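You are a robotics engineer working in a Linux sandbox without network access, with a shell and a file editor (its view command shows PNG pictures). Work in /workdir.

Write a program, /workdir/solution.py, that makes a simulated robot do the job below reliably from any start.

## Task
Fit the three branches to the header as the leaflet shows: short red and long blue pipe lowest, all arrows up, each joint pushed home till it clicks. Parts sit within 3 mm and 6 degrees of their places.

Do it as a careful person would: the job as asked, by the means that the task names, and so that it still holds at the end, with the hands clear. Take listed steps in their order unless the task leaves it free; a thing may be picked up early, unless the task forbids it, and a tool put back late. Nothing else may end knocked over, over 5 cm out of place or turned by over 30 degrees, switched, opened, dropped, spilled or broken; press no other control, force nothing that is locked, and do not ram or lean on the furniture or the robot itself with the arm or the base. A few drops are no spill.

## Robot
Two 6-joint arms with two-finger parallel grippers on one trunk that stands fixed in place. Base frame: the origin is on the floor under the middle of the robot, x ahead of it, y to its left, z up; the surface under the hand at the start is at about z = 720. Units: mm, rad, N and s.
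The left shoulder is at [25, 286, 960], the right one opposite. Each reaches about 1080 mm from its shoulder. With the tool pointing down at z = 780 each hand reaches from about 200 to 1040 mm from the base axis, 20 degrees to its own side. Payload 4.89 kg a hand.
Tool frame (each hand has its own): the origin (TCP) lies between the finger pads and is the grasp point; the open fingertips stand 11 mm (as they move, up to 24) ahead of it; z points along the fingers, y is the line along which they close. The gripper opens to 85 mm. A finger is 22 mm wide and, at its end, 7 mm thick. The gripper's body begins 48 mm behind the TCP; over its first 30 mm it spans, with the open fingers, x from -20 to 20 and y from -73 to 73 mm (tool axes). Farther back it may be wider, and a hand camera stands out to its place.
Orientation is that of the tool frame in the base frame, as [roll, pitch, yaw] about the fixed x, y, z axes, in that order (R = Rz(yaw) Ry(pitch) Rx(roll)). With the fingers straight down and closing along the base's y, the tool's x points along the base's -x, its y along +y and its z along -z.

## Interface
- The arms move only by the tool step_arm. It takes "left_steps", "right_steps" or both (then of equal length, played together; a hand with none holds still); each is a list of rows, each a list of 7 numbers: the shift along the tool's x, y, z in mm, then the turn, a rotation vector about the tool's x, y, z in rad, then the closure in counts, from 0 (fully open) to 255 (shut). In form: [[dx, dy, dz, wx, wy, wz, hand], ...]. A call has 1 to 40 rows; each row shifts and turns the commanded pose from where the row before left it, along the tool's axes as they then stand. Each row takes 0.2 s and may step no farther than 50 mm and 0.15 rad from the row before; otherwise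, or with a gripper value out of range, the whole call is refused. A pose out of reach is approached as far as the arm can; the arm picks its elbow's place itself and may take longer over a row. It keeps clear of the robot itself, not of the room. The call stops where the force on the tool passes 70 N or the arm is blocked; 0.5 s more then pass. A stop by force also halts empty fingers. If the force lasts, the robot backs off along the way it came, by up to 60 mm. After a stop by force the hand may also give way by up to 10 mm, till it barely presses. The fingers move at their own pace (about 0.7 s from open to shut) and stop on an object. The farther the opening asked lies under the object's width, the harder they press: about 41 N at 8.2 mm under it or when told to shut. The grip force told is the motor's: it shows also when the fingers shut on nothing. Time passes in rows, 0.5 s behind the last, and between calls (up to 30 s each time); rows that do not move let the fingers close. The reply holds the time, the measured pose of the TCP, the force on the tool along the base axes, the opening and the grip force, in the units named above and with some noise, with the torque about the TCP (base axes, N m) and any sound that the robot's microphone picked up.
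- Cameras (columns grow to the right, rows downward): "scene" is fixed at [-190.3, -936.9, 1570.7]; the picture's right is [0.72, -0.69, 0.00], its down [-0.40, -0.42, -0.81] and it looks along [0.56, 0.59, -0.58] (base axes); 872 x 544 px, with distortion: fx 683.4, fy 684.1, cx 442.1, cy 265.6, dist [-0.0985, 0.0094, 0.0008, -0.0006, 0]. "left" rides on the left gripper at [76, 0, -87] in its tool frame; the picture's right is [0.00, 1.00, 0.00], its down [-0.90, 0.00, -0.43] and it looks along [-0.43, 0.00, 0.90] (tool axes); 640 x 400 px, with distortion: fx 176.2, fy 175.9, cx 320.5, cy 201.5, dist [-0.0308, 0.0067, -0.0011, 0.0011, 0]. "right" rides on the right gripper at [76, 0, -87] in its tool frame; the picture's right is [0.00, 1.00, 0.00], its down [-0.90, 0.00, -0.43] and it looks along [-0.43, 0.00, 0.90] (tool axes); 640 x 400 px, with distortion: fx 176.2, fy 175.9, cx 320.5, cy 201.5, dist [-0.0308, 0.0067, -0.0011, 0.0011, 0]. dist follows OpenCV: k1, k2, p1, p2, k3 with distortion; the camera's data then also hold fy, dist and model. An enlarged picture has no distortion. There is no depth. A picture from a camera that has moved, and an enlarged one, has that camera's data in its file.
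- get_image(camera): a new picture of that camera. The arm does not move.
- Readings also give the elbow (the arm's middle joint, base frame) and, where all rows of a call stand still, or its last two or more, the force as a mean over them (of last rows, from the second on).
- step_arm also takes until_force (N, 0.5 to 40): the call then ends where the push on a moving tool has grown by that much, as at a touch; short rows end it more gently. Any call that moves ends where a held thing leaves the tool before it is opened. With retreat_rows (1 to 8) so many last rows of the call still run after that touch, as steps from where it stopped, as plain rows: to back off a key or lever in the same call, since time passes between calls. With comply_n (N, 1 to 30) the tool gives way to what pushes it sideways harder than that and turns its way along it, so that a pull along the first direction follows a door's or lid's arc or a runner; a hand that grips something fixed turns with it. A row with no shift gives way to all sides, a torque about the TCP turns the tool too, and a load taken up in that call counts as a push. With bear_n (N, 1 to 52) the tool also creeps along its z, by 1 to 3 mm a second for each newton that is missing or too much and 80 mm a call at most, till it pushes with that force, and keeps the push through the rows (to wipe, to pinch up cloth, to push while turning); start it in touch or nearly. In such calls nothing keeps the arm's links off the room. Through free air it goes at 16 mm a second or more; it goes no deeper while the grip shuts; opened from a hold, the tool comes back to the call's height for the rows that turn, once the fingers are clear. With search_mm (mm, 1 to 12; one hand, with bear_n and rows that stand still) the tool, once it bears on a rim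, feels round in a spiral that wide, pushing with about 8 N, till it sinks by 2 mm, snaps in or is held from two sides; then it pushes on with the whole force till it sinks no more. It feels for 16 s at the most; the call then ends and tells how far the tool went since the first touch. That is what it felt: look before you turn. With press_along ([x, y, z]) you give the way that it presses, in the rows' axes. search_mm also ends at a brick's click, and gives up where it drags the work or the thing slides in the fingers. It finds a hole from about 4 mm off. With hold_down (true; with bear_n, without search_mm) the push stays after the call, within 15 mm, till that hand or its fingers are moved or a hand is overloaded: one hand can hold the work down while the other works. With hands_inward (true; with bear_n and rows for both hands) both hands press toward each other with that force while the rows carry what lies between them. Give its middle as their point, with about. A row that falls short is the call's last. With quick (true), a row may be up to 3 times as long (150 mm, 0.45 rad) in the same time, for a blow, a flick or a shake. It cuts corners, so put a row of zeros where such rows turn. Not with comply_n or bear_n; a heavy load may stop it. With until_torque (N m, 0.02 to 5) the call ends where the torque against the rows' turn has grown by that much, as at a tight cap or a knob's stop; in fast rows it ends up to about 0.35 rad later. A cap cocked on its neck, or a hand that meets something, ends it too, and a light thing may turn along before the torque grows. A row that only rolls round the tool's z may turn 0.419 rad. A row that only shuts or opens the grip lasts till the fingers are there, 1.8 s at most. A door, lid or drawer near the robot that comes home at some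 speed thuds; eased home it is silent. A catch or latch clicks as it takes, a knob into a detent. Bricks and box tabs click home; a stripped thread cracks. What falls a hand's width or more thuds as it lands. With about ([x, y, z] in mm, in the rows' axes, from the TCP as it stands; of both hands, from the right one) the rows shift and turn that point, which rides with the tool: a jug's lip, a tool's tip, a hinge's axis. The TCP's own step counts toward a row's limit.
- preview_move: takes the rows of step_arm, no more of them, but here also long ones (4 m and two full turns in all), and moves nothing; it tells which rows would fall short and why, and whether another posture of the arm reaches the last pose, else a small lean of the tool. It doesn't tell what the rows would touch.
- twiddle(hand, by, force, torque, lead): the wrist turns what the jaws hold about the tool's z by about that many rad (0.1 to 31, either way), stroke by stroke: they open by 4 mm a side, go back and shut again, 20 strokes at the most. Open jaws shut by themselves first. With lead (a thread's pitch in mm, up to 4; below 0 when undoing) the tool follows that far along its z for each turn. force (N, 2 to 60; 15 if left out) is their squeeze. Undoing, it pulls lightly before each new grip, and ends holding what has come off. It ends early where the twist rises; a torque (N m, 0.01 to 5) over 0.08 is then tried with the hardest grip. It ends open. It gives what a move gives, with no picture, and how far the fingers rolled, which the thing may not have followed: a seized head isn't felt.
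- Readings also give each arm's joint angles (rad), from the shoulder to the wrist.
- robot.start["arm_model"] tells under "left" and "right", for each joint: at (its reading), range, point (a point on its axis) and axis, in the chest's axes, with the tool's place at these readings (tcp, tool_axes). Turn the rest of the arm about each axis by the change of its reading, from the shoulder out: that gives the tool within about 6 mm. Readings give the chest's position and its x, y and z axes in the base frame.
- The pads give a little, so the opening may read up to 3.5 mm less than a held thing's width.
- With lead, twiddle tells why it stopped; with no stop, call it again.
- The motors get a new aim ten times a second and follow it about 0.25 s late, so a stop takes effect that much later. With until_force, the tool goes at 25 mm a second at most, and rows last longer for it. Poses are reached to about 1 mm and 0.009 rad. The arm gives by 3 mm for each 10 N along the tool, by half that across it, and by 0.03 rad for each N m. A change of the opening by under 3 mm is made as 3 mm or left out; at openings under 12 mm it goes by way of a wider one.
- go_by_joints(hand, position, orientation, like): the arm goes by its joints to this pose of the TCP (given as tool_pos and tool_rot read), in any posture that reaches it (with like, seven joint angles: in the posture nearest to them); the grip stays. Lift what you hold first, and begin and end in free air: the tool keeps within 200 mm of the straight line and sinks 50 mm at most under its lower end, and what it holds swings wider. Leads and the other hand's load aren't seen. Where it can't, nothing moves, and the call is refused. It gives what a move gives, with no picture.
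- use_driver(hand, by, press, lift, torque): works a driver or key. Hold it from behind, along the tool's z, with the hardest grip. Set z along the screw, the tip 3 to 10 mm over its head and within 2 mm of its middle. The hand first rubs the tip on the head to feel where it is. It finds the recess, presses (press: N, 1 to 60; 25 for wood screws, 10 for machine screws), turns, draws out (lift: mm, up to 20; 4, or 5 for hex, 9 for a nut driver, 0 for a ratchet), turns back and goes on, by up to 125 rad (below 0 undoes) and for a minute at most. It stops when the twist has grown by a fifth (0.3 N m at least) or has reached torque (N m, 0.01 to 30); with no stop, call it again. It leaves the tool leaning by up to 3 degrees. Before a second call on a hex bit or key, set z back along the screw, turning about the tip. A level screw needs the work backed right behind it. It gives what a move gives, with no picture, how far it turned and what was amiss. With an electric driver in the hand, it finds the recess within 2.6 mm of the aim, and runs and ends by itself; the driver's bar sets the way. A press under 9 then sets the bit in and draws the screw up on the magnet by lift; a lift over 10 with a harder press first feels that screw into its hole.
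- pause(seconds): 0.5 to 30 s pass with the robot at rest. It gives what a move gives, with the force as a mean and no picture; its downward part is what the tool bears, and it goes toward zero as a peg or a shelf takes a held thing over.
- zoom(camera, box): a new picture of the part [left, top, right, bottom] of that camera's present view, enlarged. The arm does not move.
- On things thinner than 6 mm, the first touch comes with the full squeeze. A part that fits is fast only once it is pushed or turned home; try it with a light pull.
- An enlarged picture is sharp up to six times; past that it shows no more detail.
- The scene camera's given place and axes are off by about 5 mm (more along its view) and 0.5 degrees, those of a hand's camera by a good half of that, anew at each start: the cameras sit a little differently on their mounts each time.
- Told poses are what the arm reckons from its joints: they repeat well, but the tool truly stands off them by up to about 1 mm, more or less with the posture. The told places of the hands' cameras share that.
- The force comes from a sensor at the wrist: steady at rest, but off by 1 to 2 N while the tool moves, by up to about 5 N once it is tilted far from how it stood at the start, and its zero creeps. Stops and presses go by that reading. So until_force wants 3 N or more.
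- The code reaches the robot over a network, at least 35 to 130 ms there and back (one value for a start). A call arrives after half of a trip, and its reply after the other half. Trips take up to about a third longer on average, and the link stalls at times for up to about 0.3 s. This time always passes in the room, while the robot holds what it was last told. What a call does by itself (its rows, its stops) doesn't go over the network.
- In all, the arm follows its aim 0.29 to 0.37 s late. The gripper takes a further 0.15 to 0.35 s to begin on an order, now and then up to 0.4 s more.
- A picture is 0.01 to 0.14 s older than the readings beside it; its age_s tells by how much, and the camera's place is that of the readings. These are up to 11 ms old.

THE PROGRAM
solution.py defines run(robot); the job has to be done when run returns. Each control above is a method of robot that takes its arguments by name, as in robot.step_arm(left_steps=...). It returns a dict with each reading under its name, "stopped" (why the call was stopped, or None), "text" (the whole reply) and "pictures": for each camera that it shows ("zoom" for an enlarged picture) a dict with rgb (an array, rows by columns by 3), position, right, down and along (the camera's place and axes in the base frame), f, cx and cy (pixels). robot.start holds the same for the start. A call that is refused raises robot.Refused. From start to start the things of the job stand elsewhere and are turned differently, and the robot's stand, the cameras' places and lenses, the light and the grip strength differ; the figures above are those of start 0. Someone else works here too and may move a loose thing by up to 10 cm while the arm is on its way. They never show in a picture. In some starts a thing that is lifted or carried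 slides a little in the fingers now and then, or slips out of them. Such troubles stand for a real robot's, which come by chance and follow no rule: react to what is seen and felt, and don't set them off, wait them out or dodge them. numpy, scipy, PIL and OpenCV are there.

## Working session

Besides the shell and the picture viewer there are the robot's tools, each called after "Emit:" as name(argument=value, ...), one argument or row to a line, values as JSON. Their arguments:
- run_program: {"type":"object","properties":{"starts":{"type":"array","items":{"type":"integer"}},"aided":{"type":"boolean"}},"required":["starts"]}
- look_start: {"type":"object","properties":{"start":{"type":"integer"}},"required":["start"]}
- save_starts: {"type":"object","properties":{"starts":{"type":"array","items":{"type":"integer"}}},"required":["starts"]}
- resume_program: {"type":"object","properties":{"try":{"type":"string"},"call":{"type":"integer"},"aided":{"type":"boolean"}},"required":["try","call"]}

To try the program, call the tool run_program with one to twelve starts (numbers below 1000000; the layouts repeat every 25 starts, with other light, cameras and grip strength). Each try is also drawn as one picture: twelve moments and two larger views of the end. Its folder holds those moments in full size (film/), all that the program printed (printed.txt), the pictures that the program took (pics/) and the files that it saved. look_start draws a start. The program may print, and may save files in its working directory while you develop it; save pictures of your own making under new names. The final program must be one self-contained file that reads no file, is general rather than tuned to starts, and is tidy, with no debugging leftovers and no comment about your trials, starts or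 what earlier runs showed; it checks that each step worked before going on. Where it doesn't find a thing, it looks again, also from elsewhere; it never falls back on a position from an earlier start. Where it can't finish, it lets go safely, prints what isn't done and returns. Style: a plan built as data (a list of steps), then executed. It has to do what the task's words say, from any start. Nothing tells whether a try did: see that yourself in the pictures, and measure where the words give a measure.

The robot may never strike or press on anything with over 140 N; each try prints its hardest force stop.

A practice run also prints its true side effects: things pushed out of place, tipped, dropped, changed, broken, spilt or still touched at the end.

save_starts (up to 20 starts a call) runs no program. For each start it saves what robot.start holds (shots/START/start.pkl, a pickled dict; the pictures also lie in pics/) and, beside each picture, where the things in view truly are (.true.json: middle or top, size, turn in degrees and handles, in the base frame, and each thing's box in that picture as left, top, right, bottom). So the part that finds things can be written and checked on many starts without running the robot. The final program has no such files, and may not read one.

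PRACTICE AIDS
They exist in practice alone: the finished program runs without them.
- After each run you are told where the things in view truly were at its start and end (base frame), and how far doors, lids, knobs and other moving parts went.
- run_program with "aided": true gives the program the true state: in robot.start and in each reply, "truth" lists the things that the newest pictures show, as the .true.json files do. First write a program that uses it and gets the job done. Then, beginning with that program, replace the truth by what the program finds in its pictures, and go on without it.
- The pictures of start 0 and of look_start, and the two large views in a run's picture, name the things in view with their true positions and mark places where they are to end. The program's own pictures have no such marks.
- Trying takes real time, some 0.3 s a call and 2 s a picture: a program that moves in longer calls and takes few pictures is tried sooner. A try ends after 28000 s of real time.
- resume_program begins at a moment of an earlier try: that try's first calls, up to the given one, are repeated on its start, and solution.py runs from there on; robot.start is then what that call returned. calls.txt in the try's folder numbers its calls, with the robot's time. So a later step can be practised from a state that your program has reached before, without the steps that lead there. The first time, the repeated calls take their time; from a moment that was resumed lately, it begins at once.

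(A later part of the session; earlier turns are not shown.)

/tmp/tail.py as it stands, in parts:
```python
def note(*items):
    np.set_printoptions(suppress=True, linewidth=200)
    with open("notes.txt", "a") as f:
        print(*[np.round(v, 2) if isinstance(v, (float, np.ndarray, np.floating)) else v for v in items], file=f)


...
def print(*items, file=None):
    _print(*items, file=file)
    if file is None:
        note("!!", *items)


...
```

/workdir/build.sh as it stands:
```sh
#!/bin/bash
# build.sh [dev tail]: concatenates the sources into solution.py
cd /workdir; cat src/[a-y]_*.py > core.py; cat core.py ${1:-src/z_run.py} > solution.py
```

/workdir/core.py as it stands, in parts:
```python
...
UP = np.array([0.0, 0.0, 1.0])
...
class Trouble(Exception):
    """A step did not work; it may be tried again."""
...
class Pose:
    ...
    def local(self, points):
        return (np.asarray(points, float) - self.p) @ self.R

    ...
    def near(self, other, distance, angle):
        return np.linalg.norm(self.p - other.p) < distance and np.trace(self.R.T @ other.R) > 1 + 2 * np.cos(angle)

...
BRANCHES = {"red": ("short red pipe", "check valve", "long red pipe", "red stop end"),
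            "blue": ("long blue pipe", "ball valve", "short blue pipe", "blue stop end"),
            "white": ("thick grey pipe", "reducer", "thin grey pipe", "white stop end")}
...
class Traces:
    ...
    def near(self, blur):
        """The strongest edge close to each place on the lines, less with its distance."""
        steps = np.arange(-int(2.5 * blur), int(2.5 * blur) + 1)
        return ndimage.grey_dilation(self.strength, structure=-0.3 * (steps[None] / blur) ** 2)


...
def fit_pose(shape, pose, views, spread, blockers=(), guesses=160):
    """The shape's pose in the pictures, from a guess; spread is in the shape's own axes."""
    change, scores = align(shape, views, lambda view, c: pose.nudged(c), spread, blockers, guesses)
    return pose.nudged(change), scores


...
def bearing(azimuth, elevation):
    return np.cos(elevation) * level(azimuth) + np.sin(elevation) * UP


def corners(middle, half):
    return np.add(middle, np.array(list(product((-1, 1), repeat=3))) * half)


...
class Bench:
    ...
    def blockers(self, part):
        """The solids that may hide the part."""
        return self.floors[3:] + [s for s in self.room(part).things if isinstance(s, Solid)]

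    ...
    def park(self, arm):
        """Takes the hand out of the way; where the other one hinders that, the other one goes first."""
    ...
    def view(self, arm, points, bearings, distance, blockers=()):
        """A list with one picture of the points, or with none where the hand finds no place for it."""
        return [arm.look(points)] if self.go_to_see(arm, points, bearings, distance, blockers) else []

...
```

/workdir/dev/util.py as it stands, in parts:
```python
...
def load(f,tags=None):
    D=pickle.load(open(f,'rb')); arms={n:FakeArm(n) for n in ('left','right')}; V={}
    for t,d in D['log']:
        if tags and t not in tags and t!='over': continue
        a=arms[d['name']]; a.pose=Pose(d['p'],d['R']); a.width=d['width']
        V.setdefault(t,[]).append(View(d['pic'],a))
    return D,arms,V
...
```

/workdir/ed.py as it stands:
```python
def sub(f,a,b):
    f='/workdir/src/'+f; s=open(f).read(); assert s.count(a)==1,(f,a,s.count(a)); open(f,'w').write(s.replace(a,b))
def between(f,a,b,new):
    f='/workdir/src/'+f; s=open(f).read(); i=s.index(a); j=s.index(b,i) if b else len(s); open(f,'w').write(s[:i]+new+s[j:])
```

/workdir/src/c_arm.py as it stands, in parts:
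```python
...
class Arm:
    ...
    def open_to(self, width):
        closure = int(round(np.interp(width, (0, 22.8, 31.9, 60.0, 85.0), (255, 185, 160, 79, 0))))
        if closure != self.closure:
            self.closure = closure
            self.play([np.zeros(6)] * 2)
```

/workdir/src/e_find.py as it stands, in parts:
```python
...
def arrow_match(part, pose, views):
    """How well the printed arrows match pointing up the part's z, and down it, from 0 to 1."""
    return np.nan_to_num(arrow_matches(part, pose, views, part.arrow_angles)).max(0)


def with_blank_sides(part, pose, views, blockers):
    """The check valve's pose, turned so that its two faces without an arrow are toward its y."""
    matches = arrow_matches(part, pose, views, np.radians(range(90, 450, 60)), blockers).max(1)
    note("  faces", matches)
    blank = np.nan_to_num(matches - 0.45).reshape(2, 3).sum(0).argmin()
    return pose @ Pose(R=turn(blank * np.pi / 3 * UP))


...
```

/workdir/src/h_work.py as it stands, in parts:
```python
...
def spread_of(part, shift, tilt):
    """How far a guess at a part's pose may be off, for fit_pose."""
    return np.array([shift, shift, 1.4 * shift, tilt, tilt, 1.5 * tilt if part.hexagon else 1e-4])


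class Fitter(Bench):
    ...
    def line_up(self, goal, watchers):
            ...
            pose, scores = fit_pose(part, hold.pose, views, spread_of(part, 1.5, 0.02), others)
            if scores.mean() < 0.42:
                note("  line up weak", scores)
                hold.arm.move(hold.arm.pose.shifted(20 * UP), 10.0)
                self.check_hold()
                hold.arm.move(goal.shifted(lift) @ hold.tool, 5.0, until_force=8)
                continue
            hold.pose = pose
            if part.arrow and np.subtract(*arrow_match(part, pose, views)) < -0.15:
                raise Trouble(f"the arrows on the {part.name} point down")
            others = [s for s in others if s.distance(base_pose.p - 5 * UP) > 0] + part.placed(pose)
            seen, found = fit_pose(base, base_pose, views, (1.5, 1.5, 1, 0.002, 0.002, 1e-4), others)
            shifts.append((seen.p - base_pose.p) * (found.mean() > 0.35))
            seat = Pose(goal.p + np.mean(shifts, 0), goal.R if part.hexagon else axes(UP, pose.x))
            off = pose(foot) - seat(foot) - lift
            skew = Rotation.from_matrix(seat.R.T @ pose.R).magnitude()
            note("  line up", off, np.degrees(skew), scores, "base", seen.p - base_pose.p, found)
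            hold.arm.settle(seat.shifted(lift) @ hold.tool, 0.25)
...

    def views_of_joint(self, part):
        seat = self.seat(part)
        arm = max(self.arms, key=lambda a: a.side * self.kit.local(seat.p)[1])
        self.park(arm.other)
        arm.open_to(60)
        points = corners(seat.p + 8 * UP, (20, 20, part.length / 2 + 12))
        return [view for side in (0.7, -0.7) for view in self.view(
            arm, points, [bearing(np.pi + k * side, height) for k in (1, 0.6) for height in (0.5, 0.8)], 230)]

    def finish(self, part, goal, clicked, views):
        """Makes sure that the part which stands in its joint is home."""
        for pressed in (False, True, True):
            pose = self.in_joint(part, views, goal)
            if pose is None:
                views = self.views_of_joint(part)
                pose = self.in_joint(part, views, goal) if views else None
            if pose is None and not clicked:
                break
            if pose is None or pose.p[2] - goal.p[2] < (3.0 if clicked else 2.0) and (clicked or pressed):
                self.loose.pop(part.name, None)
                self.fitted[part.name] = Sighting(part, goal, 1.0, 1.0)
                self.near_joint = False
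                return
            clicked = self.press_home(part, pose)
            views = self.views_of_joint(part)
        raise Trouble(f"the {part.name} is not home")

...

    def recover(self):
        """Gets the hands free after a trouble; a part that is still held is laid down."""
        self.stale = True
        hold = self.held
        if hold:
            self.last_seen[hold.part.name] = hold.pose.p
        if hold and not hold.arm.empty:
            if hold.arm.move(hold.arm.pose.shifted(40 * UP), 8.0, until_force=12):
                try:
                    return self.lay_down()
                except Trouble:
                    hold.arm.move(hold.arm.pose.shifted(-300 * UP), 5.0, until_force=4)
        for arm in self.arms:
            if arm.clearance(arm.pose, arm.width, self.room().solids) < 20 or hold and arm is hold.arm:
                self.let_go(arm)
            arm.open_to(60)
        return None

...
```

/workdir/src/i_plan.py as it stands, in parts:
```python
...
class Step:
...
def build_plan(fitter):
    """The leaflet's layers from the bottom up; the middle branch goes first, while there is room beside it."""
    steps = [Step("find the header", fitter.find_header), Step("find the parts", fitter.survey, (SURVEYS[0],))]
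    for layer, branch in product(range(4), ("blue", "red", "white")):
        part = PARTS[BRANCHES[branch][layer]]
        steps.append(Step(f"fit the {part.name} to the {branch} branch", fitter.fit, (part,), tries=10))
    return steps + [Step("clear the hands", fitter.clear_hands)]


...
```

Emit:
run_program(
  starts=[200,201,202,203,204,205],
)

```text
start 200: the program ran to its end; ended at 1155 s after 689 calls; force stops 0; side effects: none; picture: runs/032_start200/film.png
truly, at the start (base frame, mm): short red pipe middle [775.0, 260.0, 743.0], turned 6.0 degrees; check valve middle [487.0, -147.0, 734.0], turned 144.0 degrees; long red pipe middle [570.0, 134.0, 743.0], turned -113.0 degrees; red stop end middle [475.0, -505.0, 733.0], turned -33.0 degrees; long blue pipe middle [529.0, 250.0, 743.0], turned -26.0 degrees; ball valve middle [627.0, -379.0, 746.0], turned 130.0 degrees; short blue pipe middle [550.0, -65.0, 743.0], turned 36.0 degrees; blue stop end middle [428.0, -295.0, 734.0], turned 19.0 degrees; thick grey pipe middle [532.0, 118.0, 743.0], turned 81.0 degrees; pipe reducer middle [702.0, -380.0, 744.0], turned 23.0 degrees; thin grey pipe middle [648.0, 240.0, 780.0], turned -90.0 degrees; white stop end middle [468.0, -321.0, 730.0], turned -158.0 degrees; header stand middle [638.0, -80.0, 768.0], turned -90.0 degrees; header kit board middle [648.0, -80.0, 737.0], turned -90.0 degrees; air vent middle [610.0, 424.0, 762.0], turned -90.0 degrees; blue thermometer middle [548.0, 424.0, 743.0], turned -90.0 degrees
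truly, at the end (base frame, mm): short red pipe middle [638.0, 15.0, 815.0], turned 154.0 degrees; check valve middle [638.0, 15.0, 860.0], turned 90.0 degrees; long red pipe middle [638.0, 15.0, 917.0], turned 157.0 degrees; red stop end middle [638.0, 15.0, 957.0], turned -32.0 degrees; long blue pipe middle [638.0, -80.0, 826.0], turned 157.0 degrees; ball valve middle [632.0, -80.0, 885.0], turned -89.0 degrees; short blue pipe middle [638.0, -80.0, 934.0], turned -124.0 degrees; blue stop end middle [638.0, -80.0, 963.0], turned -160.0 degrees; thick grey pipe middle [638.0, -175.0, 815.0], turned -157.0 degrees; pipe reducer middle [638.0, -175.0, 855.0], turned -131.0 degrees; thin grey pipe middle [638.0, -175.0, 906.0], turned 43.0 degrees; white stop end middle [638.0, -175.0, 946.0], turned 34.0 degrees; blue valve cap middle [533.0, 630.0, 735.0], turned -90.0 degrees; blue valve cap middle [533.0, 565.0, 735.0], turned -90.0 degrees; red thermometer middle [548.0, 496.0, 743.0], turned -90.0 degrees; blue valve cap middle [598.0, 630.0, 735.0], turned -90.0 degrees
All three branches are fitted.

start 201: the program ran to its end; ended at 1703 s after 955 calls; force stops 0; side effects: none; picture: runs/032_start201/film.png
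truly, at the start (base frame, mm): short red pipe middle [712.0, 323.0, 731.0], turned 23.0 degrees; check valve middle [586.0, -324.0, 746.0], turned 176.0 degrees; long red pipe middle [448.0, 53.0, 743.0], turned 162.0 degrees; red stop end middle [792.0, -241.0, 734.0], turned 18.0 degrees; long blue pipe middle [617.0, 474.0, 731.0], turned 79.0 degrees; ball valve middle [522.0, -370.0, 734.0], turned -89.0 degrees; short blue pipe middle [677.0, 276.0, 743.0], turned -164.0 degrees; blue stop end middle [444.0, -63.0, 746.0], turned -137.0 degrees; thick grey pipe middle [530.0, 380.0, 743.0], turned -99.0 degrees; pipe reducer middle [615.0, -432.0, 733.0], turned -100.0 degrees; thin grey pipe middle [548.0, 340.0, 780.0], turned -90.0 degrees; white stop end middle [462.0, -281.0, 742.0], turned 127.0 degrees; leaflet middle [824.0, -10.0, 853.0], turned -92.0 degrees; header kit board middle [548.0, 20.0, 737.0], turned -90.0 degrees; header stand middle [538.0, 20.0, 768.0], turned -90.0 degrees; air vent middle [510.0, 524.0, 762.0], turned -90.0 degrees
truly, at the end (base frame, mm): short red pipe middle [538.0, 115.0, 815.0], turned -106.0 degrees; check valve middle [538.0, 115.0, 860.0], turned 90.0 degrees; long red pipe middle [538.0, 115.0, 917.0], turned 169.0 degrees; red stop end middle [538.0, 115.0, 957.0], turned -168.0 degrees; long blue pipe middle [538.0, 20.0, 826.0], turned 118.0 degrees; ball valve middle [531.0, 20.0, 885.0], turned -89.0 degrees; short blue pipe middle [538.0, 20.0, 934.0], turned 157.0 degrees; blue stop end middle [538.0, 20.0, 963.0], turned -145.0 degrees; thick grey pipe middle [538.0, -75.0, 815.0], turned -138.0 degrees; pipe reducer middle [538.0, -75.0, 855.0], turned 45.0 degrees; thin grey pipe middle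 [538.0, -75.0, 906.0], turned 13.0 degrees; white stop end middle [538.0, -75.0, 946.0], turned 177.0 degrees; red thermometer middle [448.0, 596.0, 743.0], turned -90.0 degrees; blue valve cap middle [433.0, 665.0, 735.0], turned -90.0 degrees; air vent middle [510.0, 596.0, 762.0], turned -90.0 degrees; blue valve cap middle [433.0, 730.0, 735.0], turned -90.0 degrees
fit the reducer to the white branch: the part slipped out of the right hand
fit the red stop end to the red branch: the part slipped out of the right hand
All three branches are fitted.

start 202: the program ran to its end; ended at 1596 s after 847 calls; force stops 0; side effects: none; picture: runs/032_start202/film.png
truly, at the start (base frame, mm): short red pipe middle [647.0, 319.0, 743.0], turned -116.0 degrees; check valve middle [430.0, -193.0, 746.0], turned 167.0 degrees; long red pipe middle [461.0, 145.0, 743.0], turned -161.0 degrees; red stop end middle [389.0, -149.0, 734.0], turned 170.0 degrees; long blue pipe middle [658.0, 197.0, 743.0], turned -175.0 degrees; ball valve middle [394.0, -386.0, 739.0], turned 162.0 degrees; short blue pipe middle [421.0, 54.0, 743.0], turned 0.0 degrees; blue stop end middle [662.0, -467.0, 734.0], turned 126.0 degrees; thick grey pipe middle [451.0, 300.0, 743.0], turned 0.0 degrees; pipe reducer middle [633.0, -295.0, 745.0], turned 123.0 degrees; thin grey pipe middle [548.0, 290.0, 780.0], turned -90.0 degrees; white stop end middle [436.0, -58.0, 742.0], turned -126.0 degrees; header kit board middle [548.0, -30.0, 737.0], turned -90.0 degrees; header stand middle [538.0, -30.0, 768.0], turned -90.0 degrees; leaflet middle [804.0, 43.0, 853.0], turned -91.0 degrees; air vent middle [510.0, 474.0, 762.0], turned -90.0 degrees
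truly, at the end (base frame, mm): short red pipe middle [538.0, 65.0, 815.0], turned -170.0 degrees; check valve middle [538.0, 65.0, 860.0], turned 90.0 degrees; long red pipe middle [538.0, 65.0, 917.0], turned 168.0 degrees; red stop end middle [538.0, 65.0, 957.0], turned 91.0 degrees; long blue pipe middle [538.0, -30.0, 826.0], turned 156.0 degrees; ball valve middle [531.0, -30.0, 885.0], turned -90.0 degrees; short blue pipe middle [538.0, -30.0, 934.0], turned 145.0 degrees; blue stop end middle [538.0, -30.0, 963.0], turned 36.0 degrees; thick grey pipe middle [538.0, -125.0, 815.0], turned -176.0 degrees; pipe reducer middle [538.0, -125.0, 855.0], turned -177.0 degrees; thin grey pipe middle [538.0, -125.0, 906.0], turned 15.0 degrees; white stop end middle [538.0, -125.0, 946.0], turned -167.0 degrees; blue valve cap middle [433.0, 680.0, 735.0], turned -90.0 degrees; blue valve cap middle [433.0, 615.0, 735.0], turned -90.0 degrees; red thermometer middle [448.0, 546.0, 743.0], turned -90.0 degrees; air vent middle [510.0, 546.0, 762.0], turned -90.0 degrees
fit the red stop end to the red branch: the part slipped out of the right hand
All three branches are fitted.

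start 203: the program ran to its end; ended at 1534 s after 851 calls; force stops 0; side effects: none; picture: runs/032_start203/film.png
truly, at the start (base frame, mm): short red pipe middle [763.0, 262.0, 743.0], turned -14.0 degrees; check valve middle [664.0, -328.0, 746.0], turned 177.0 degrees; long red pipe middle [537.0, 203.0, 743.0], turned 3.0 degrees; red stop end middle [468.0, -345.0, 733.0], turned 147.0 degrees; long blue pipe middle [528.0, 317.0, 743.0], turned -53.0 degrees; ball valve middle [795.0, -299.0, 742.0], turned -23.0 degrees; short blue pipe middle [545.0, 82.0, 743.0], turned -44.0 degrees; blue stop end middle [718.0, -422.0, 733.0], turned -102.0 degrees; thick grey pipe middle [591.0, 175.0, 743.0], turned -115.0 degrees; pipe reducer middle [571.0, -277.0, 745.0], turned 33.0 degrees; thin grey pipe middle [648.0, 290.0, 780.0], turned -90.0 degrees; white stop end middle [616.0, -320.0, 742.0], turned 176.0 degrees; header stand middle [638.0, -30.0, 768.0], turned -90.0 degrees; header kit board middle [648.0, -30.0, 737.0], turned -90.0 degrees
truly, at the end (base frame, mm): short red pipe middle [638.0, 65.0, 815.0], turned 111.0 degrees; check valve middle [638.0, 65.0, 860.0], turned 91.0 degrees; long red pipe middle [638.0, 65.0, 917.0], turned 144.0 degrees; red stop end middle [638.0, 65.0, 957.0], turned 36.0 degrees; long blue pipe middle [638.0, -30.0, 826.0], turned 135.0 degrees; ball valve middle [632.0, -30.0, 885.0], turned -89.0 degrees; short blue pipe middle [638.0, -30.0, 934.0], turned 102.0 degrees; blue stop end middle [638.0, -30.0, 963.0], turned -98.0 degrees; thick grey pipe middle [638.0, -125.0, 815.0], turned -135.0 degrees; pipe reducer middle [638.0, -125.0, 855.0], turned -130.0 degrees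; thin grey pipe middle [638.0, -125.0, 906.0], turned 38.0 degrees; white stop end middle [638.0, -125.0, 946.0], turned -140.0 degrees; blue valve cap middle [533.0, 680.0, 735.0], turned -90.0 degrees; blue valve cap middle [533.0, 615.0, 735.0], turned -90.0 degrees; red thermometer middle [548.0, 546.0, 743.0], turned -90.0 degrees; blue valve cap middle [598.0, 680.0, 735.0], turned -90.0 degrees
fit the check valve to the red branch: the check valve has moved
All three branches are fitted.

start 204: the program ran to its end; ended at 1100 s after 647 calls; force stops 0; side effects: none; picture: runs/032_start204/film.png
truly, at the start (base frame, mm): short red pipe middle [474.0, 157.0, 743.0], turned -120.0 degrees; check valve middle [440.0, 18.0, 734.0], turned 168.0 degrees; long red pipe middle [481.0, 271.0, 743.0], turned 31.0 degrees; red stop end middle [514.0, -393.0, 734.0], turned 175.0 degrees; long blue pipe middle [720.0, 337.0, 743.0], turned 139.0 degrees; ball valve middle [722.0, -323.0, 746.0], turned -47.0 degrees; short blue pipe middle [715.0, 264.0, 743.0], turned -29.0 degrees; blue stop end middle [475.0, -332.0, 746.0], turned -94.0 degrees; thick grey pipe middle [481.0, 85.0, 743.0], turned 36.0 degrees; pipe reducer middle [591.0, -360.0, 739.0], turned -33.0 degrees; thin grey pipe middle [598.0, 340.0, 780.0], turned -90.0 degrees; white stop end middle [494.0, -122.0, 742.0], turned -14.0 degrees; header stand middle [588.0, 20.0, 768.0], turned -90.0 degrees; header kit board middle [598.0, 20.0, 737.0], turned -90.0 degrees; leaflet middle [854.0, -28.0, 853.0], turned -89.0 degrees
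truly, at the end (base frame, mm): short red pipe middle [588.0, 115.0, 815.0], turned 173.0 degrees; check valve middle [588.0, 115.0, 860.0], turned 89.0 degrees; long red pipe middle [588.0, 115.0, 917.0], turned -167.0 degrees; red stop end middle [588.0, 115.0, 957.0], turned -174.0 degrees; long blue pipe middle [588.0, 20.0, 826.0], turned 156.0 degrees; ball valve middle [581.0, 20.0, 885.0], turned -89.0 degrees; short blue pipe middle [588.0, 20.0, 934.0], turned 113.0 degrees; blue stop end middle [588.0, 20.0, 963.0], turned -132.0 degrees; thick grey pipe middle [588.0, -75.0, 815.0], turned -154.0 degrees; pipe reducer middle [588.0, -75.0, 855.0], turned -127.0 degrees; thin grey pipe middle [588.0, -75.0, 906.0], turned 38.0 degrees; white stop end middle [588.0, -75.0, 946.0], turned -153.0 degrees; red thermometer middle [498.0, 596.0, 743.0], turned -90.0 degrees; blue valve cap middle [483.0, 665.0, 735.0], turned -90.0 degrees; blue valve cap middle [483.0, 730.0, 735.0], turned -90.0 degrees; air vent middle [560.0, 596.0, 762.0], turned -90.0 degrees
All three branches are fitted.

start 205: the program ran to its end; ended at 1393 s after 818 calls; force stops 0; side effects: none; picture: runs/032_start205/film.png
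truly, at the start (base frame, mm): short red pipe middle [450.0, 203.0, 743.0], turned -104.0 degrees; check valve middle [449.0, 50.0, 746.0], turned 179.0 degrees; long red pipe middle [670.0, 393.0, 743.0], turned -30.0 degrees; red stop end middle [674.0, -196.0, 746.0], turned -73.0 degrees; long blue pipe middle [588.0, 512.0, 731.0], turned -90.0 degrees; ball valve middle [606.0, -282.0, 746.0], turned 117.0 degrees; short blue pipe middle [662.0, 337.0, 743.0], turned 143.0 degrees; blue stop end middle [509.0, -180.0, 746.0], turned -15.0 degrees; thick grey pipe middle [435.0, 351.0, 743.0], turned -160.0 degrees; pipe reducer middle [437.0, -255.0, 745.0], turned -86.0 degrees; thin grey pipe middle [548.0, 390.0, 780.0], turned -90.0 degrees; white stop end middle [449.0, -214.0, 742.0], turned -114.0 degrees; air vent middle [510.0, 574.0, 762.0], turned -90.0 degrees; header stand middle [538.0, 70.0, 768.0], turned -90.0 degrees; leaflet middle [821.0, 96.0, 853.0], turned -87.0 degrees; blue thermometer middle [448.0, 574.0, 743.0], turned -90.0 degrees
truly, at the end (base frame, mm): short red pipe middle [538.0, 165.0, 815.0], turned 156.0 degrees; check valve middle [538.0, 165.0, 860.0], turned 89.0 degrees; long red pipe middle [538.0, 165.0, 917.0], turned 79.0 degrees; red stop end middle [538.0, 165.0, 957.0], turned 157.0 degrees; long blue pipe middle [538.0, 70.0, 826.0], turned -178.0 degrees; ball valve middle [532.0, 70.0, 885.0], turned -88.0 degrees; short blue pipe middle [538.0, 70.0, 934.0], turned -180.0 degrees; blue stop end middle [538.0, 70.0, 963.0], turned -135.0 degrees; thick grey pipe middle [538.0, -25.0, 815.0], turned -133.0 degrees; pipe reducer middle [538.0, -25.0, 855.0], turned -164.0 degrees; thin grey pipe middle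 [538.0, -25.0, 906.0], turned 31.0 degrees; white stop end middle [538.0, -25.0, 946.0], turned -106.0 degrees; red thermometer middle [448.0, 646.0, 743.0], turned -90.0 degrees; air vent middle [510.0, 646.0, 762.0], turned -90.0 degrees; blue thermometer middle [448.0, 574.0, 743.0], turned -90.0 degrees; blue valve cap middle [433.0, 715.0, 735.0], turned -90.0 degrees
fit the reducer to the white branch: no free way for the left hand
fit the reducer to the white branch: no free way for the left hand
All three branches are fitted.
```

```bash
cd /workdir && ls runs/032_start201/film && python3 - <<'E'
import glob,os
out=[]
for s in (200,201,202,203,204,205):
    p=sorted(glob.glob(f'/workdir/runs/032_start{s}/pics/*_zoom.png'),key=lambda p:int(os.path.basename(p).split('_')[0]))
    out.append(p[-1])
print(' '.join(out))
E
```

```text
00_0s.png
01_60s.png
02_99s.png
03_172s.png
04_246s.png
05_400s.png
06_565s.png
07_829s.png
08_969s.png
09_1206s.png
10_1409s.png
11_1703s.png
/workdir/runs/032_start200/pics/737_zoom.png /workdir/runs/032_start201/pics/1013_zoom.png /workdir/runs/032_start202/pics/904_zoom.png /workdir/runs/032_start203/pics/905_zoom.png /workdir/runs/032_start204/pics/696_zoom.png /workdir/runs/032_start205/pics/872_zoom.png
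```

View /workdir/runs/032_start201/film.png

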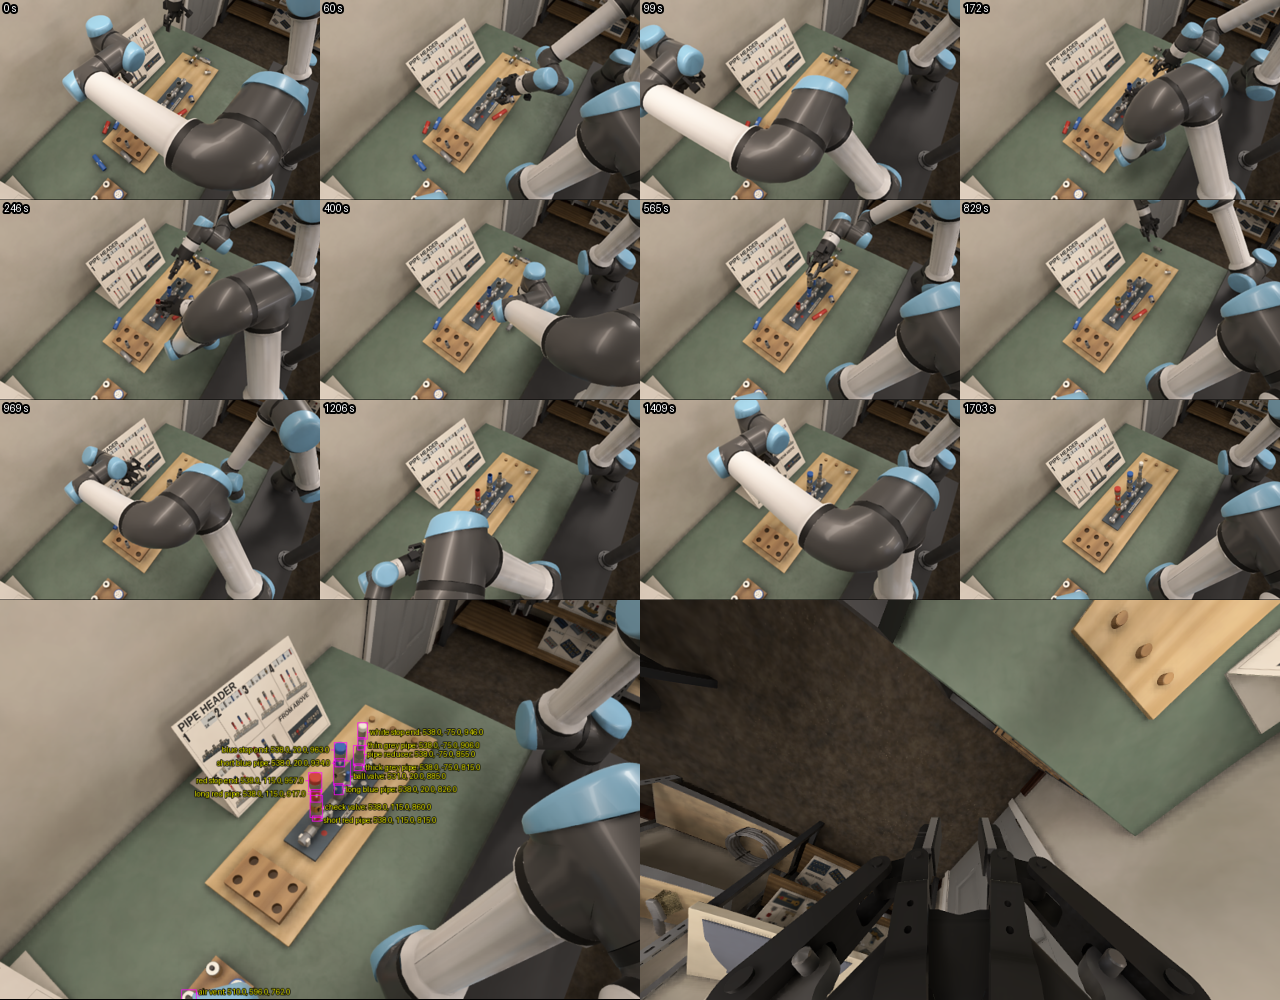

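```bash
cd /workdir && python3 - <<'E'
from ed import *
between('h_work.py','''    def views_of_joint(self, part):''','''    def finish(self''','''    def views_of_branch(self, middle, half_height):
        """Pictures from two sides of the stretch of a branch around this point."""
        arm = max(self.arms, key=lambda a: a.side * self.kit.local(middle)[1])
        self.park(arm.other)
        arm.open_to(60)
        points = corners(middle, (20, 20, half_height))
        return [view for side in (0.7, -0.7) for view in self.view(
            arm, points, [bearing(np.pi + k * side, height) for k in (1, 0.6) for height in (0.5, 0.8)], 230)]

    def views_of_joint(self, part):
        return self.views_of_branch(self.seat(part).p + 8 * UP, part.length / 2 + 12)

''')
sub('h_work.py','''    def recover(self):
''','''    def check_branch(self, branch):
        """Makes sure that each part of the finished branch shows in its place and no arrow points down."""
        sightings = [self.fitted[name] for name in BRANCHES[branch]]
        views = self.views_of_branch((sightings[0].pose.p + sightings[-1].pose.p) / 2, 92)
        if not views:
            raise Trouble(f"no hand gets a view of the {branch} branch")
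        for sighting in sightings:
            part, seat = sighting.part, sighting.pose
            pose, scores = fit_pose(part, seat, views, spread_of(part, 1.0, 0.01), self.blockers(part))
            note("  check", part.name, pose.p - seat.p, scores, arrow_match(part, pose, views) if part.arrow else "")
            if scores.max() < 0.35 or not pose.near(seat, 3.0, 0.1):
                raise Trouble(f"the {part.name} does not show in its place")
            if part.arrow and points_down(part, pose, views):
                raise Trouble(f"the arrows on the {part.name} point down")

    def recover(self):
''')
sub('h_work.py','''            if part.arrow and np.subtract(*arrow_match(part, pose, views)) < -0.15:
''','''            if points_down(part, pose, views):
''')
sub('h_work.py','''            if part.arrow and points_down(part, pose, views):
''','''            if points_down(part, pose, views):
''')
sub('e_find.py','''def with_blank_sides(''','''def points_down(part, pose, views):
    """Whether the part has arrows that clearly point against the pose's z."""
    return bool(part.arrow) and np.subtract(*arrow_match(part, pose, views)) < -0.15


def with_blank_sides(''')
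sub('i_plan.py','''    return steps + [Step("clear''','''    steps += [Step(f"check the {branch} branch", fitter.check_branch, (branch,)) for branch in BRANCHES]
    return steps + [Step("clear''')
E
./build.sh; python3 -c "import solution"; tail -3 runs/032_start200/calls.txt; grep -n "== " runs/032_start200/notes.txt | tail -2
```

```text
687 1147.9 s step_arm
688 1148.0 s preview_move
689 1154.7 s step_arm
186:== fit the white stop end to the white branch 1070.9
200:== clear the hands 1141.7
```

Emit:
run_program(
  starts=[206,207,208],
)

```text
start 206: the program ran to its end; ended at 1365 s after 764 calls; force stops 0; side effects: none; picture: runs/033_start206/film.png
truly, at the start (base frame, mm): short red pipe middle [420.0, 79.0, 731.0], turned 54.0 degrees; check valve middle [538.0, -397.0, 746.0], turned -107.0 degrees; long red pipe middle [482.0, 189.0, 743.0], turned 157.0 degrees; red stop end middle [511.0, -158.0, 746.0], turned -93.0 degrees; long blue pipe middle [502.0, 367.0, 731.0], turned 86.0 degrees; ball valve middle [626.0, -367.0, 747.0], turned -86.0 degrees; short blue pipe middle [608.0, 359.0, 738.0], turned 45.0 degrees; blue stop end middle [495.0, -311.0, 746.0], turned -128.0 degrees; thick grey pipe middle [650.0, 338.0, 743.0], turned -97.0 degrees; pipe reducer middle [798.0, -378.0, 733.0], turned -170.0 degrees; thin grey pipe middle [598.0, 290.0, 780.0], turned -90.0 degrees; white stop end middle [556.0, -317.0, 742.0], turned -68.0 degrees; leaflet middle [875.0, 12.0, 853.0], turned -93.0 degrees; header kit board middle [598.0, -30.0, 737.0], turned -90.0 degrees; air vent middle [560.0, 474.0, 762.0], turned -90.0 degrees; header stand middle [588.0, -30.0, 768.0], turned -90.0 degrees
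truly, at the end (base frame, mm): short red pipe middle [588.0, 65.0, 815.0], turned -143.0 degrees; check valve middle [588.0, 65.0, 860.0], turned 90.0 degrees; long red pipe middle [588.0, 65.0, 917.0], turned 156.0 degrees; red stop end middle [588.0, 65.0, 957.0], turned -177.0 degrees; long blue pipe middle [588.0, -30.0, 826.0], turned 68.0 degrees; ball valve middle [581.0, -30.0, 885.0], turned -90.0 degrees; short blue pipe middle [588.0, -30.0, 934.0], turned 136.0 degrees; blue stop end middle [588.0, -30.0, 963.0], turned 169.0 degrees; thick grey pipe middle [588.0, -125.0, 815.0], turned -127.0 degrees; pipe reducer middle [588.0, -125.0, 855.0], turned 137.0 degrees; thin grey pipe middle [588.0, -125.0, 906.0], turned -55.0 degrees; white stop end middle [588.0, -125.0, 946.0], turned -127.0 degrees; blue valve cap middle [483.0, 680.0, 735.0], turned -90.0 degrees; blue valve cap middle [483.0, 615.0, 735.0], turned -90.0 degrees; red thermometer middle [498.0, 546.0, 743.0], turned -90.0 degrees; air vent middle [560.0, 546.0, 762.0], turned -90.0 degrees
fit the thin grey pipe to the white branch: the part slipped out of the left hand
All three branches are fitted.

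start 207: the program ran to its end; ended at 1299 s after 743 calls; force stops 0; side effects: none; picture: runs/033_start207/film.png
truly, at the start (base frame, mm): short red pipe middle [704.0, 404.0, 731.0], turned 86.0 degrees; check valve middle [485.0, -196.0, 734.0], turned -139.0 degrees; long red pipe middle [555.0, 381.0, 743.0], turned -91.0 degrees; red stop end middle [522.0, -301.0, 746.0], turned 165.0 degrees; long blue pipe middle [760.0, 416.0, 731.0], turned 74.0 degrees; ball valve middle [554.0, -242.0, 746.0], turned 99.0 degrees; short blue pipe middle [542.0, 111.0, 743.0], turned 68.0 degrees; blue stop end middle [544.0, -108.0, 746.0], turned -32.0 degrees; thick grey pipe middle [432.0, 294.0, 731.0], turned 177.0 degrees; pipe reducer middle [606.0, -427.0, 733.0], turned -36.0 degrees; thin grey pipe middle [648.0, 340.0, 780.0], turned -90.0 degrees; white stop end middle [703.0, -340.0, 742.0], turned -172.0 degrees; header stand middle [638.0, 20.0, 768.0], turned -90.0 degrees; header kit board middle [648.0, 20.0, 737.0], turned -90.0 degrees
truly, at the end (base frame, mm): short red pipe middle [638.0, 115.0, 815.0], turned -135.0 degrees; check valve middle [638.0, 115.0, 860.0], turned -90.0 degrees; long red pipe middle [638.0, 115.0, 917.0], turned 135.0 degrees; red stop end middle [638.0, 115.0, 957.0], turned 146.0 degrees; long blue pipe middle [638.0, 20.0, 826.0], turned 174.0 degrees; ball valve middle [632.0, 20.0, 885.0], turned -90.0 degrees; short blue pipe middle [638.0, 20.0, 934.0], turned -133.0 degrees; blue stop end middle [638.0, 20.0, 963.0], turned -131.0 degrees; thick grey pipe middle [638.0, -75.0, 815.0], turned 142.0 degrees; pipe reducer middle [638.0, -75.0, 855.0], turned -57.0 degrees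; thin grey pipe middle [638.0, -75.0, 906.0], turned 15.0 degrees; white stop end middle [638.0, -75.0, 946.0], turned -131.0 degrees; red thermometer middle [548.0, 596.0, 743.0], turned -90.0 degrees; blue valve cap middle [533.0, 665.0, 735.0], turned -90.0 degrees; blue valve cap middle [533.0, 730.0, 735.0], turned -90.0 degrees; blue thermometer middle [548.0, 524.0, 743.0], turned -90.0 degrees
fit the ball valve to the blue branch: the fingers met something next to the ball valve
All three branches are fitted.

start 208: the program ran to its end; ended at 1508 s after 822 calls; force stops 0; side effects: none; picture: runs/033_start208/film.png
truly, at the start (base frame, mm): short red pipe middle [808.0, 374.0, 731.0], turned 65.0 degrees; check valve middle [821.0, -329.0, 746.0], turned 3.0 degrees; long red pipe middle [606.0, -13.0, 743.0], turned -31.0 degrees; red stop end middle [659.0, -511.0, 734.0], turned -128.0 degrees; long blue pipe middle [821.0, 264.0, 743.0], turned -135.0 degrees; ball valve middle [764.0, -257.0, 746.0], turned -159.0 degrees; short blue pipe middle [608.0, 352.0, 740.0], turned 52.0 degrees; blue stop end middle [531.0, -333.0, 734.0], turned 152.0 degrees; thick grey pipe middle [663.0, 175.0, 743.0], turned -99.0 degrees; pipe reducer middle [790.0, -439.0, 733.0], turned -107.0 degrees; thin grey pipe middle [698.0, 290.0, 780.0], turned -90.0 degrees; white stop end middle [589.0, -166.0, 742.0], turned -64.0 degrees; header stand middle [688.0, -30.0, 768.0], turned -90.0 degrees; header kit board middle [698.0, -30.0, 737.0], turned -90.0 degrees; air vent middle [660.0, 474.0, 762.0], turned -90.0 degrees; blue thermometer middle [598.0, 474.0, 743.0], turned -90.0 degrees
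truly, at the end (base frame, mm): short red pipe middle [688.0, 65.0, 815.0], turned 1.0 degrees; check valve middle [688.0, 65.0, 860.0], turned 90.0 degrees; long red pipe middle [688.0, 65.0, 917.0], turned -170.0 degrees; red stop end middle [688.0, 65.0, 957.0], turned 58.0 degrees; long blue pipe middle [688.0, -30.0, 826.0], turned 135.0 degrees; ball valve middle [681.0, -30.0, 885.0], turned -90.0 degrees; short blue pipe middle [688.0, -30.0, 934.0], turned 140.0 degrees; blue stop end middle [688.0, -30.0, 963.0], turned -14.0 degrees; thick grey pipe middle [688.0, -125.0, 815.0], turned -157.0 degrees; pipe reducer middle [688.0, -125.0, 855.0], turned -40.0 degrees; thin grey pipe middle [688.0, -125.0, 906.0], turned 30.0 degrees; white stop end middle [688.0, -125.0, 946.0], turned -117.0 degrees; blue valve cap middle [583.0, 680.0, 735.0], turned -90.0 degrees; blue valve cap middle [583.0, 615.0, 735.0], turned -90.0 degrees; red thermometer middle [598.0, 546.0, 743.0], turned -90.0 degrees; blue thermometer middle [598.0, 474.0, 743.0], turned -90.0 degrees
fit the check valve to the red branch: the check valve cannot be taken
All three branches are fitted.
```

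```bash
cd /workdir; grep -h "  check " runs/033_start20*/notes.txt | cut -c1-120; awk '/== fit the check valve/,/== fit the reducer/' runs/033_start208/notes.txt | grep -E "pick|inspect|laid|drag|!!|==" | cut -c1-140
cat > dev/ends.py <<'E'
"""ends.py out run...: the six last pictures of each run, turned so that up is up"""
import sys,glob,os,json,cv2,numpy as np
rows=[]
for run in sys.argv[2:]:
    ps=sorted(glob.glob(run+'/pics/*_zoom.png'),key=lambda p:int(os.path.basename(p).split('_')[0]))[-6:]
    row=[]
    for p in ps:
        d=json.load(open(p[:-3]+'json')); im=cv2.imread(p)
        ang=np.degrees(np.arctan2(d['right'][2],-d['down'][2]))
        M=cv2.getRotationMatrix2D((320,200),ang,0.8); M[:,2]+=(105-320,190-200)
        row.append(cv2.warpAffine(im,M,(210,380),flags=cv2.INTER_AREA))
    r=np.hstack(row); cv2.putText(r,os.path.basename(run),(3,14),0,.5,(0,255,255),1); rows.append(r)
cv2.imwrite(sys.argv[1],np.vstack(rows))
E
python3 dev/ends.py /tmp/e.png runs/033_start206 runs/033_start207 runs/033_start208
```

```text
  check short red pipe [-0.62 -0.13  0.  ] [0.74 0.62] [0.79 0.5 ]
  check check valve [-0.18  0.1   1.09] [0.8 0.8] [0.89 0.26]
  check long red pipe [-0.15  0.04 -0.  ] [1.04 0.97] [0.81 0.47]
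  check red stop end [-0.17  0.06  1.59] [0.8  0.85] 
  check long blue pipe [-0.44 -0.04 -0.  ] [0.56 0.95] [0.89 0.54]
  check ball valve [-0.56  0.06  1.05] [0.73 0.7 ] [0.89 0.28]
  check short blue pipe [-0.49  0.18  0.  ] [1.13 0.83] [0.82 0.53]
  check blue stop end [-0.47  0.11  1.46] [0.87 0.81] 
  check thick grey pipe [0.25 0.27 0.  ] [0.73 0.61] [0.75 0.56]
  check reducer [0.49 0.32 1.28] [0.72 0.63] 
  check thin grey pipe [ 0.13  0.17 -0.  ] [0.77 0.58] [0.67 0.58]
  check white stop end [0.11 0.3  1.79] [0.78 0.68] 
  check short red pipe [-0.04 -0.02 -0.  ] [0.79 0.36] [0.88 0.49]
  check check valve [-0.08 -0.09  0.94] [0.75 0.77] [0.9  0.24]
  check long red pipe [-0.02 -0.02 -0.  ] [1.04 1.01] [0.84 0.46]
  check red stop end [-0.01 -0.1   1.19] [0.86 0.87] 
  check long blue pipe [-0.34 -0.04 -0.  ] [0.66 0.97] [0.91 0.53]
  check ball valve [-0.55  0.1   1.  ] [0.67 0.74] [0.91 0.29]
  check short blue pipe [ 1.04  1.6  -0.  ] [1.09 0.42] [0.92 0.51]
  check blue stop end [-0.38  0.19  1.45] [0.83 0.87] 
  check thick grey pipe [ 0.15  0.04 -0.  ] [0.86 0.85] [0.88 0.52]
  check reducer [0.19 0.1  0.55] [0.76 0.82] 
  check thin grey pipe [ 0.15 -0.04  0.  ] [0.86 0.9 ] [0.83 0.55]
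  check white stop end [0.04 0.01 1.37] [0.75 0.73] 
  check short red pipe [ 0.93 -0.23  0.  ] [0.89 0.32] [0.77 0.47]
  check check valve [ 0.53 -1.03  0.07] [0.77 0.78] [0.92 0.25]
  check long red pipe [ 0.42 -1.44 -0.  ] [0.74 1.13] [0.91 0.51]
  check red stop end [ 0.38 -1.67  1.  ] [0.79 0.78] 
  check long blue pipe [ 0.56 -0.05  0.  ] [0.92 0.8 ] [0.93 0.51]
  check ball valve [0.44 0.07 1.34] [0.72 0.71] [0.9 0.3]
  check short blue pipe [ 0.42  0.43 -0.  ] [0.98 0.8 ] [0.74 0.51]
  check blue stop end [0.53 0.57 1.78] [0.86 0.81] 
  check thick grey pipe [ 0.39  0.57 -0.  ] [0.55 0.78] [0.87 0.55]
  check reducer [1.13 0.32 0.01] [0.79 0.75] 
  check thin grey pipe [ 1.18 -0.1  -0.  ] [0.87 0.74] [0.88 0.53]
  check white stop end [ 1.36 -0.06  0.8 ] [0.76 0.68] 
== fit the check valve to the red branch 467.1
  inspect check valve [ 134.89 -297.58   26.44] [0.99 0.1  0.  ] 0.72 0.61
  pick check valve right Grip 0.76 s 26.57 th 90.0 reach 6 False open 43
  laid [ 0.2   0.01 -0.5 ] True [ -48.   -228.     26.01]
  inspect check valve [ -47.04 -228.5    26.26] [ 0. -1.  0.] 0.78 0.59
  pick check valve right Grip 1.24 s 26.57 th 90.0 reach 6 True open 43
  laid [-0.75 -0.37 -0.46] False [ -48.   -228.     26.01]
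  inspect check valve [ -50.   -231.71   26.45] [ 0.01 -1.   -0.  ] 0.73 0.57
  pick check valve right Grip 1.83 s 26.57 th 105.0 reach 6 True open 43
  laid [ 0.06  0.04 -1.18] False [ -48.   -228.     26.01]
  inspect check valve [ -48.52 -232.13   26.14] [ 0.01 -1.    0.  ] 0.78 0.57
  pick check valve left Grip 2.02 s -26.57 th 105.0 reach 6 False open 43
  laid [-0.03  0.21 -0.92] False [-176.     28.     14.01]
!! fit the check valve to the red branch: the check valve cannot be taken
== fit the check valve to the red branch 714.0
  inspect check valve [-175.33   26.41   13.93] [-0.    1.   -0.01] 0.82 0.61
  pick check valve left Grip 1.99 s 26.57 th 62.0 reach 6 False open 43
== fit the reducer to the white branch 854.0
```

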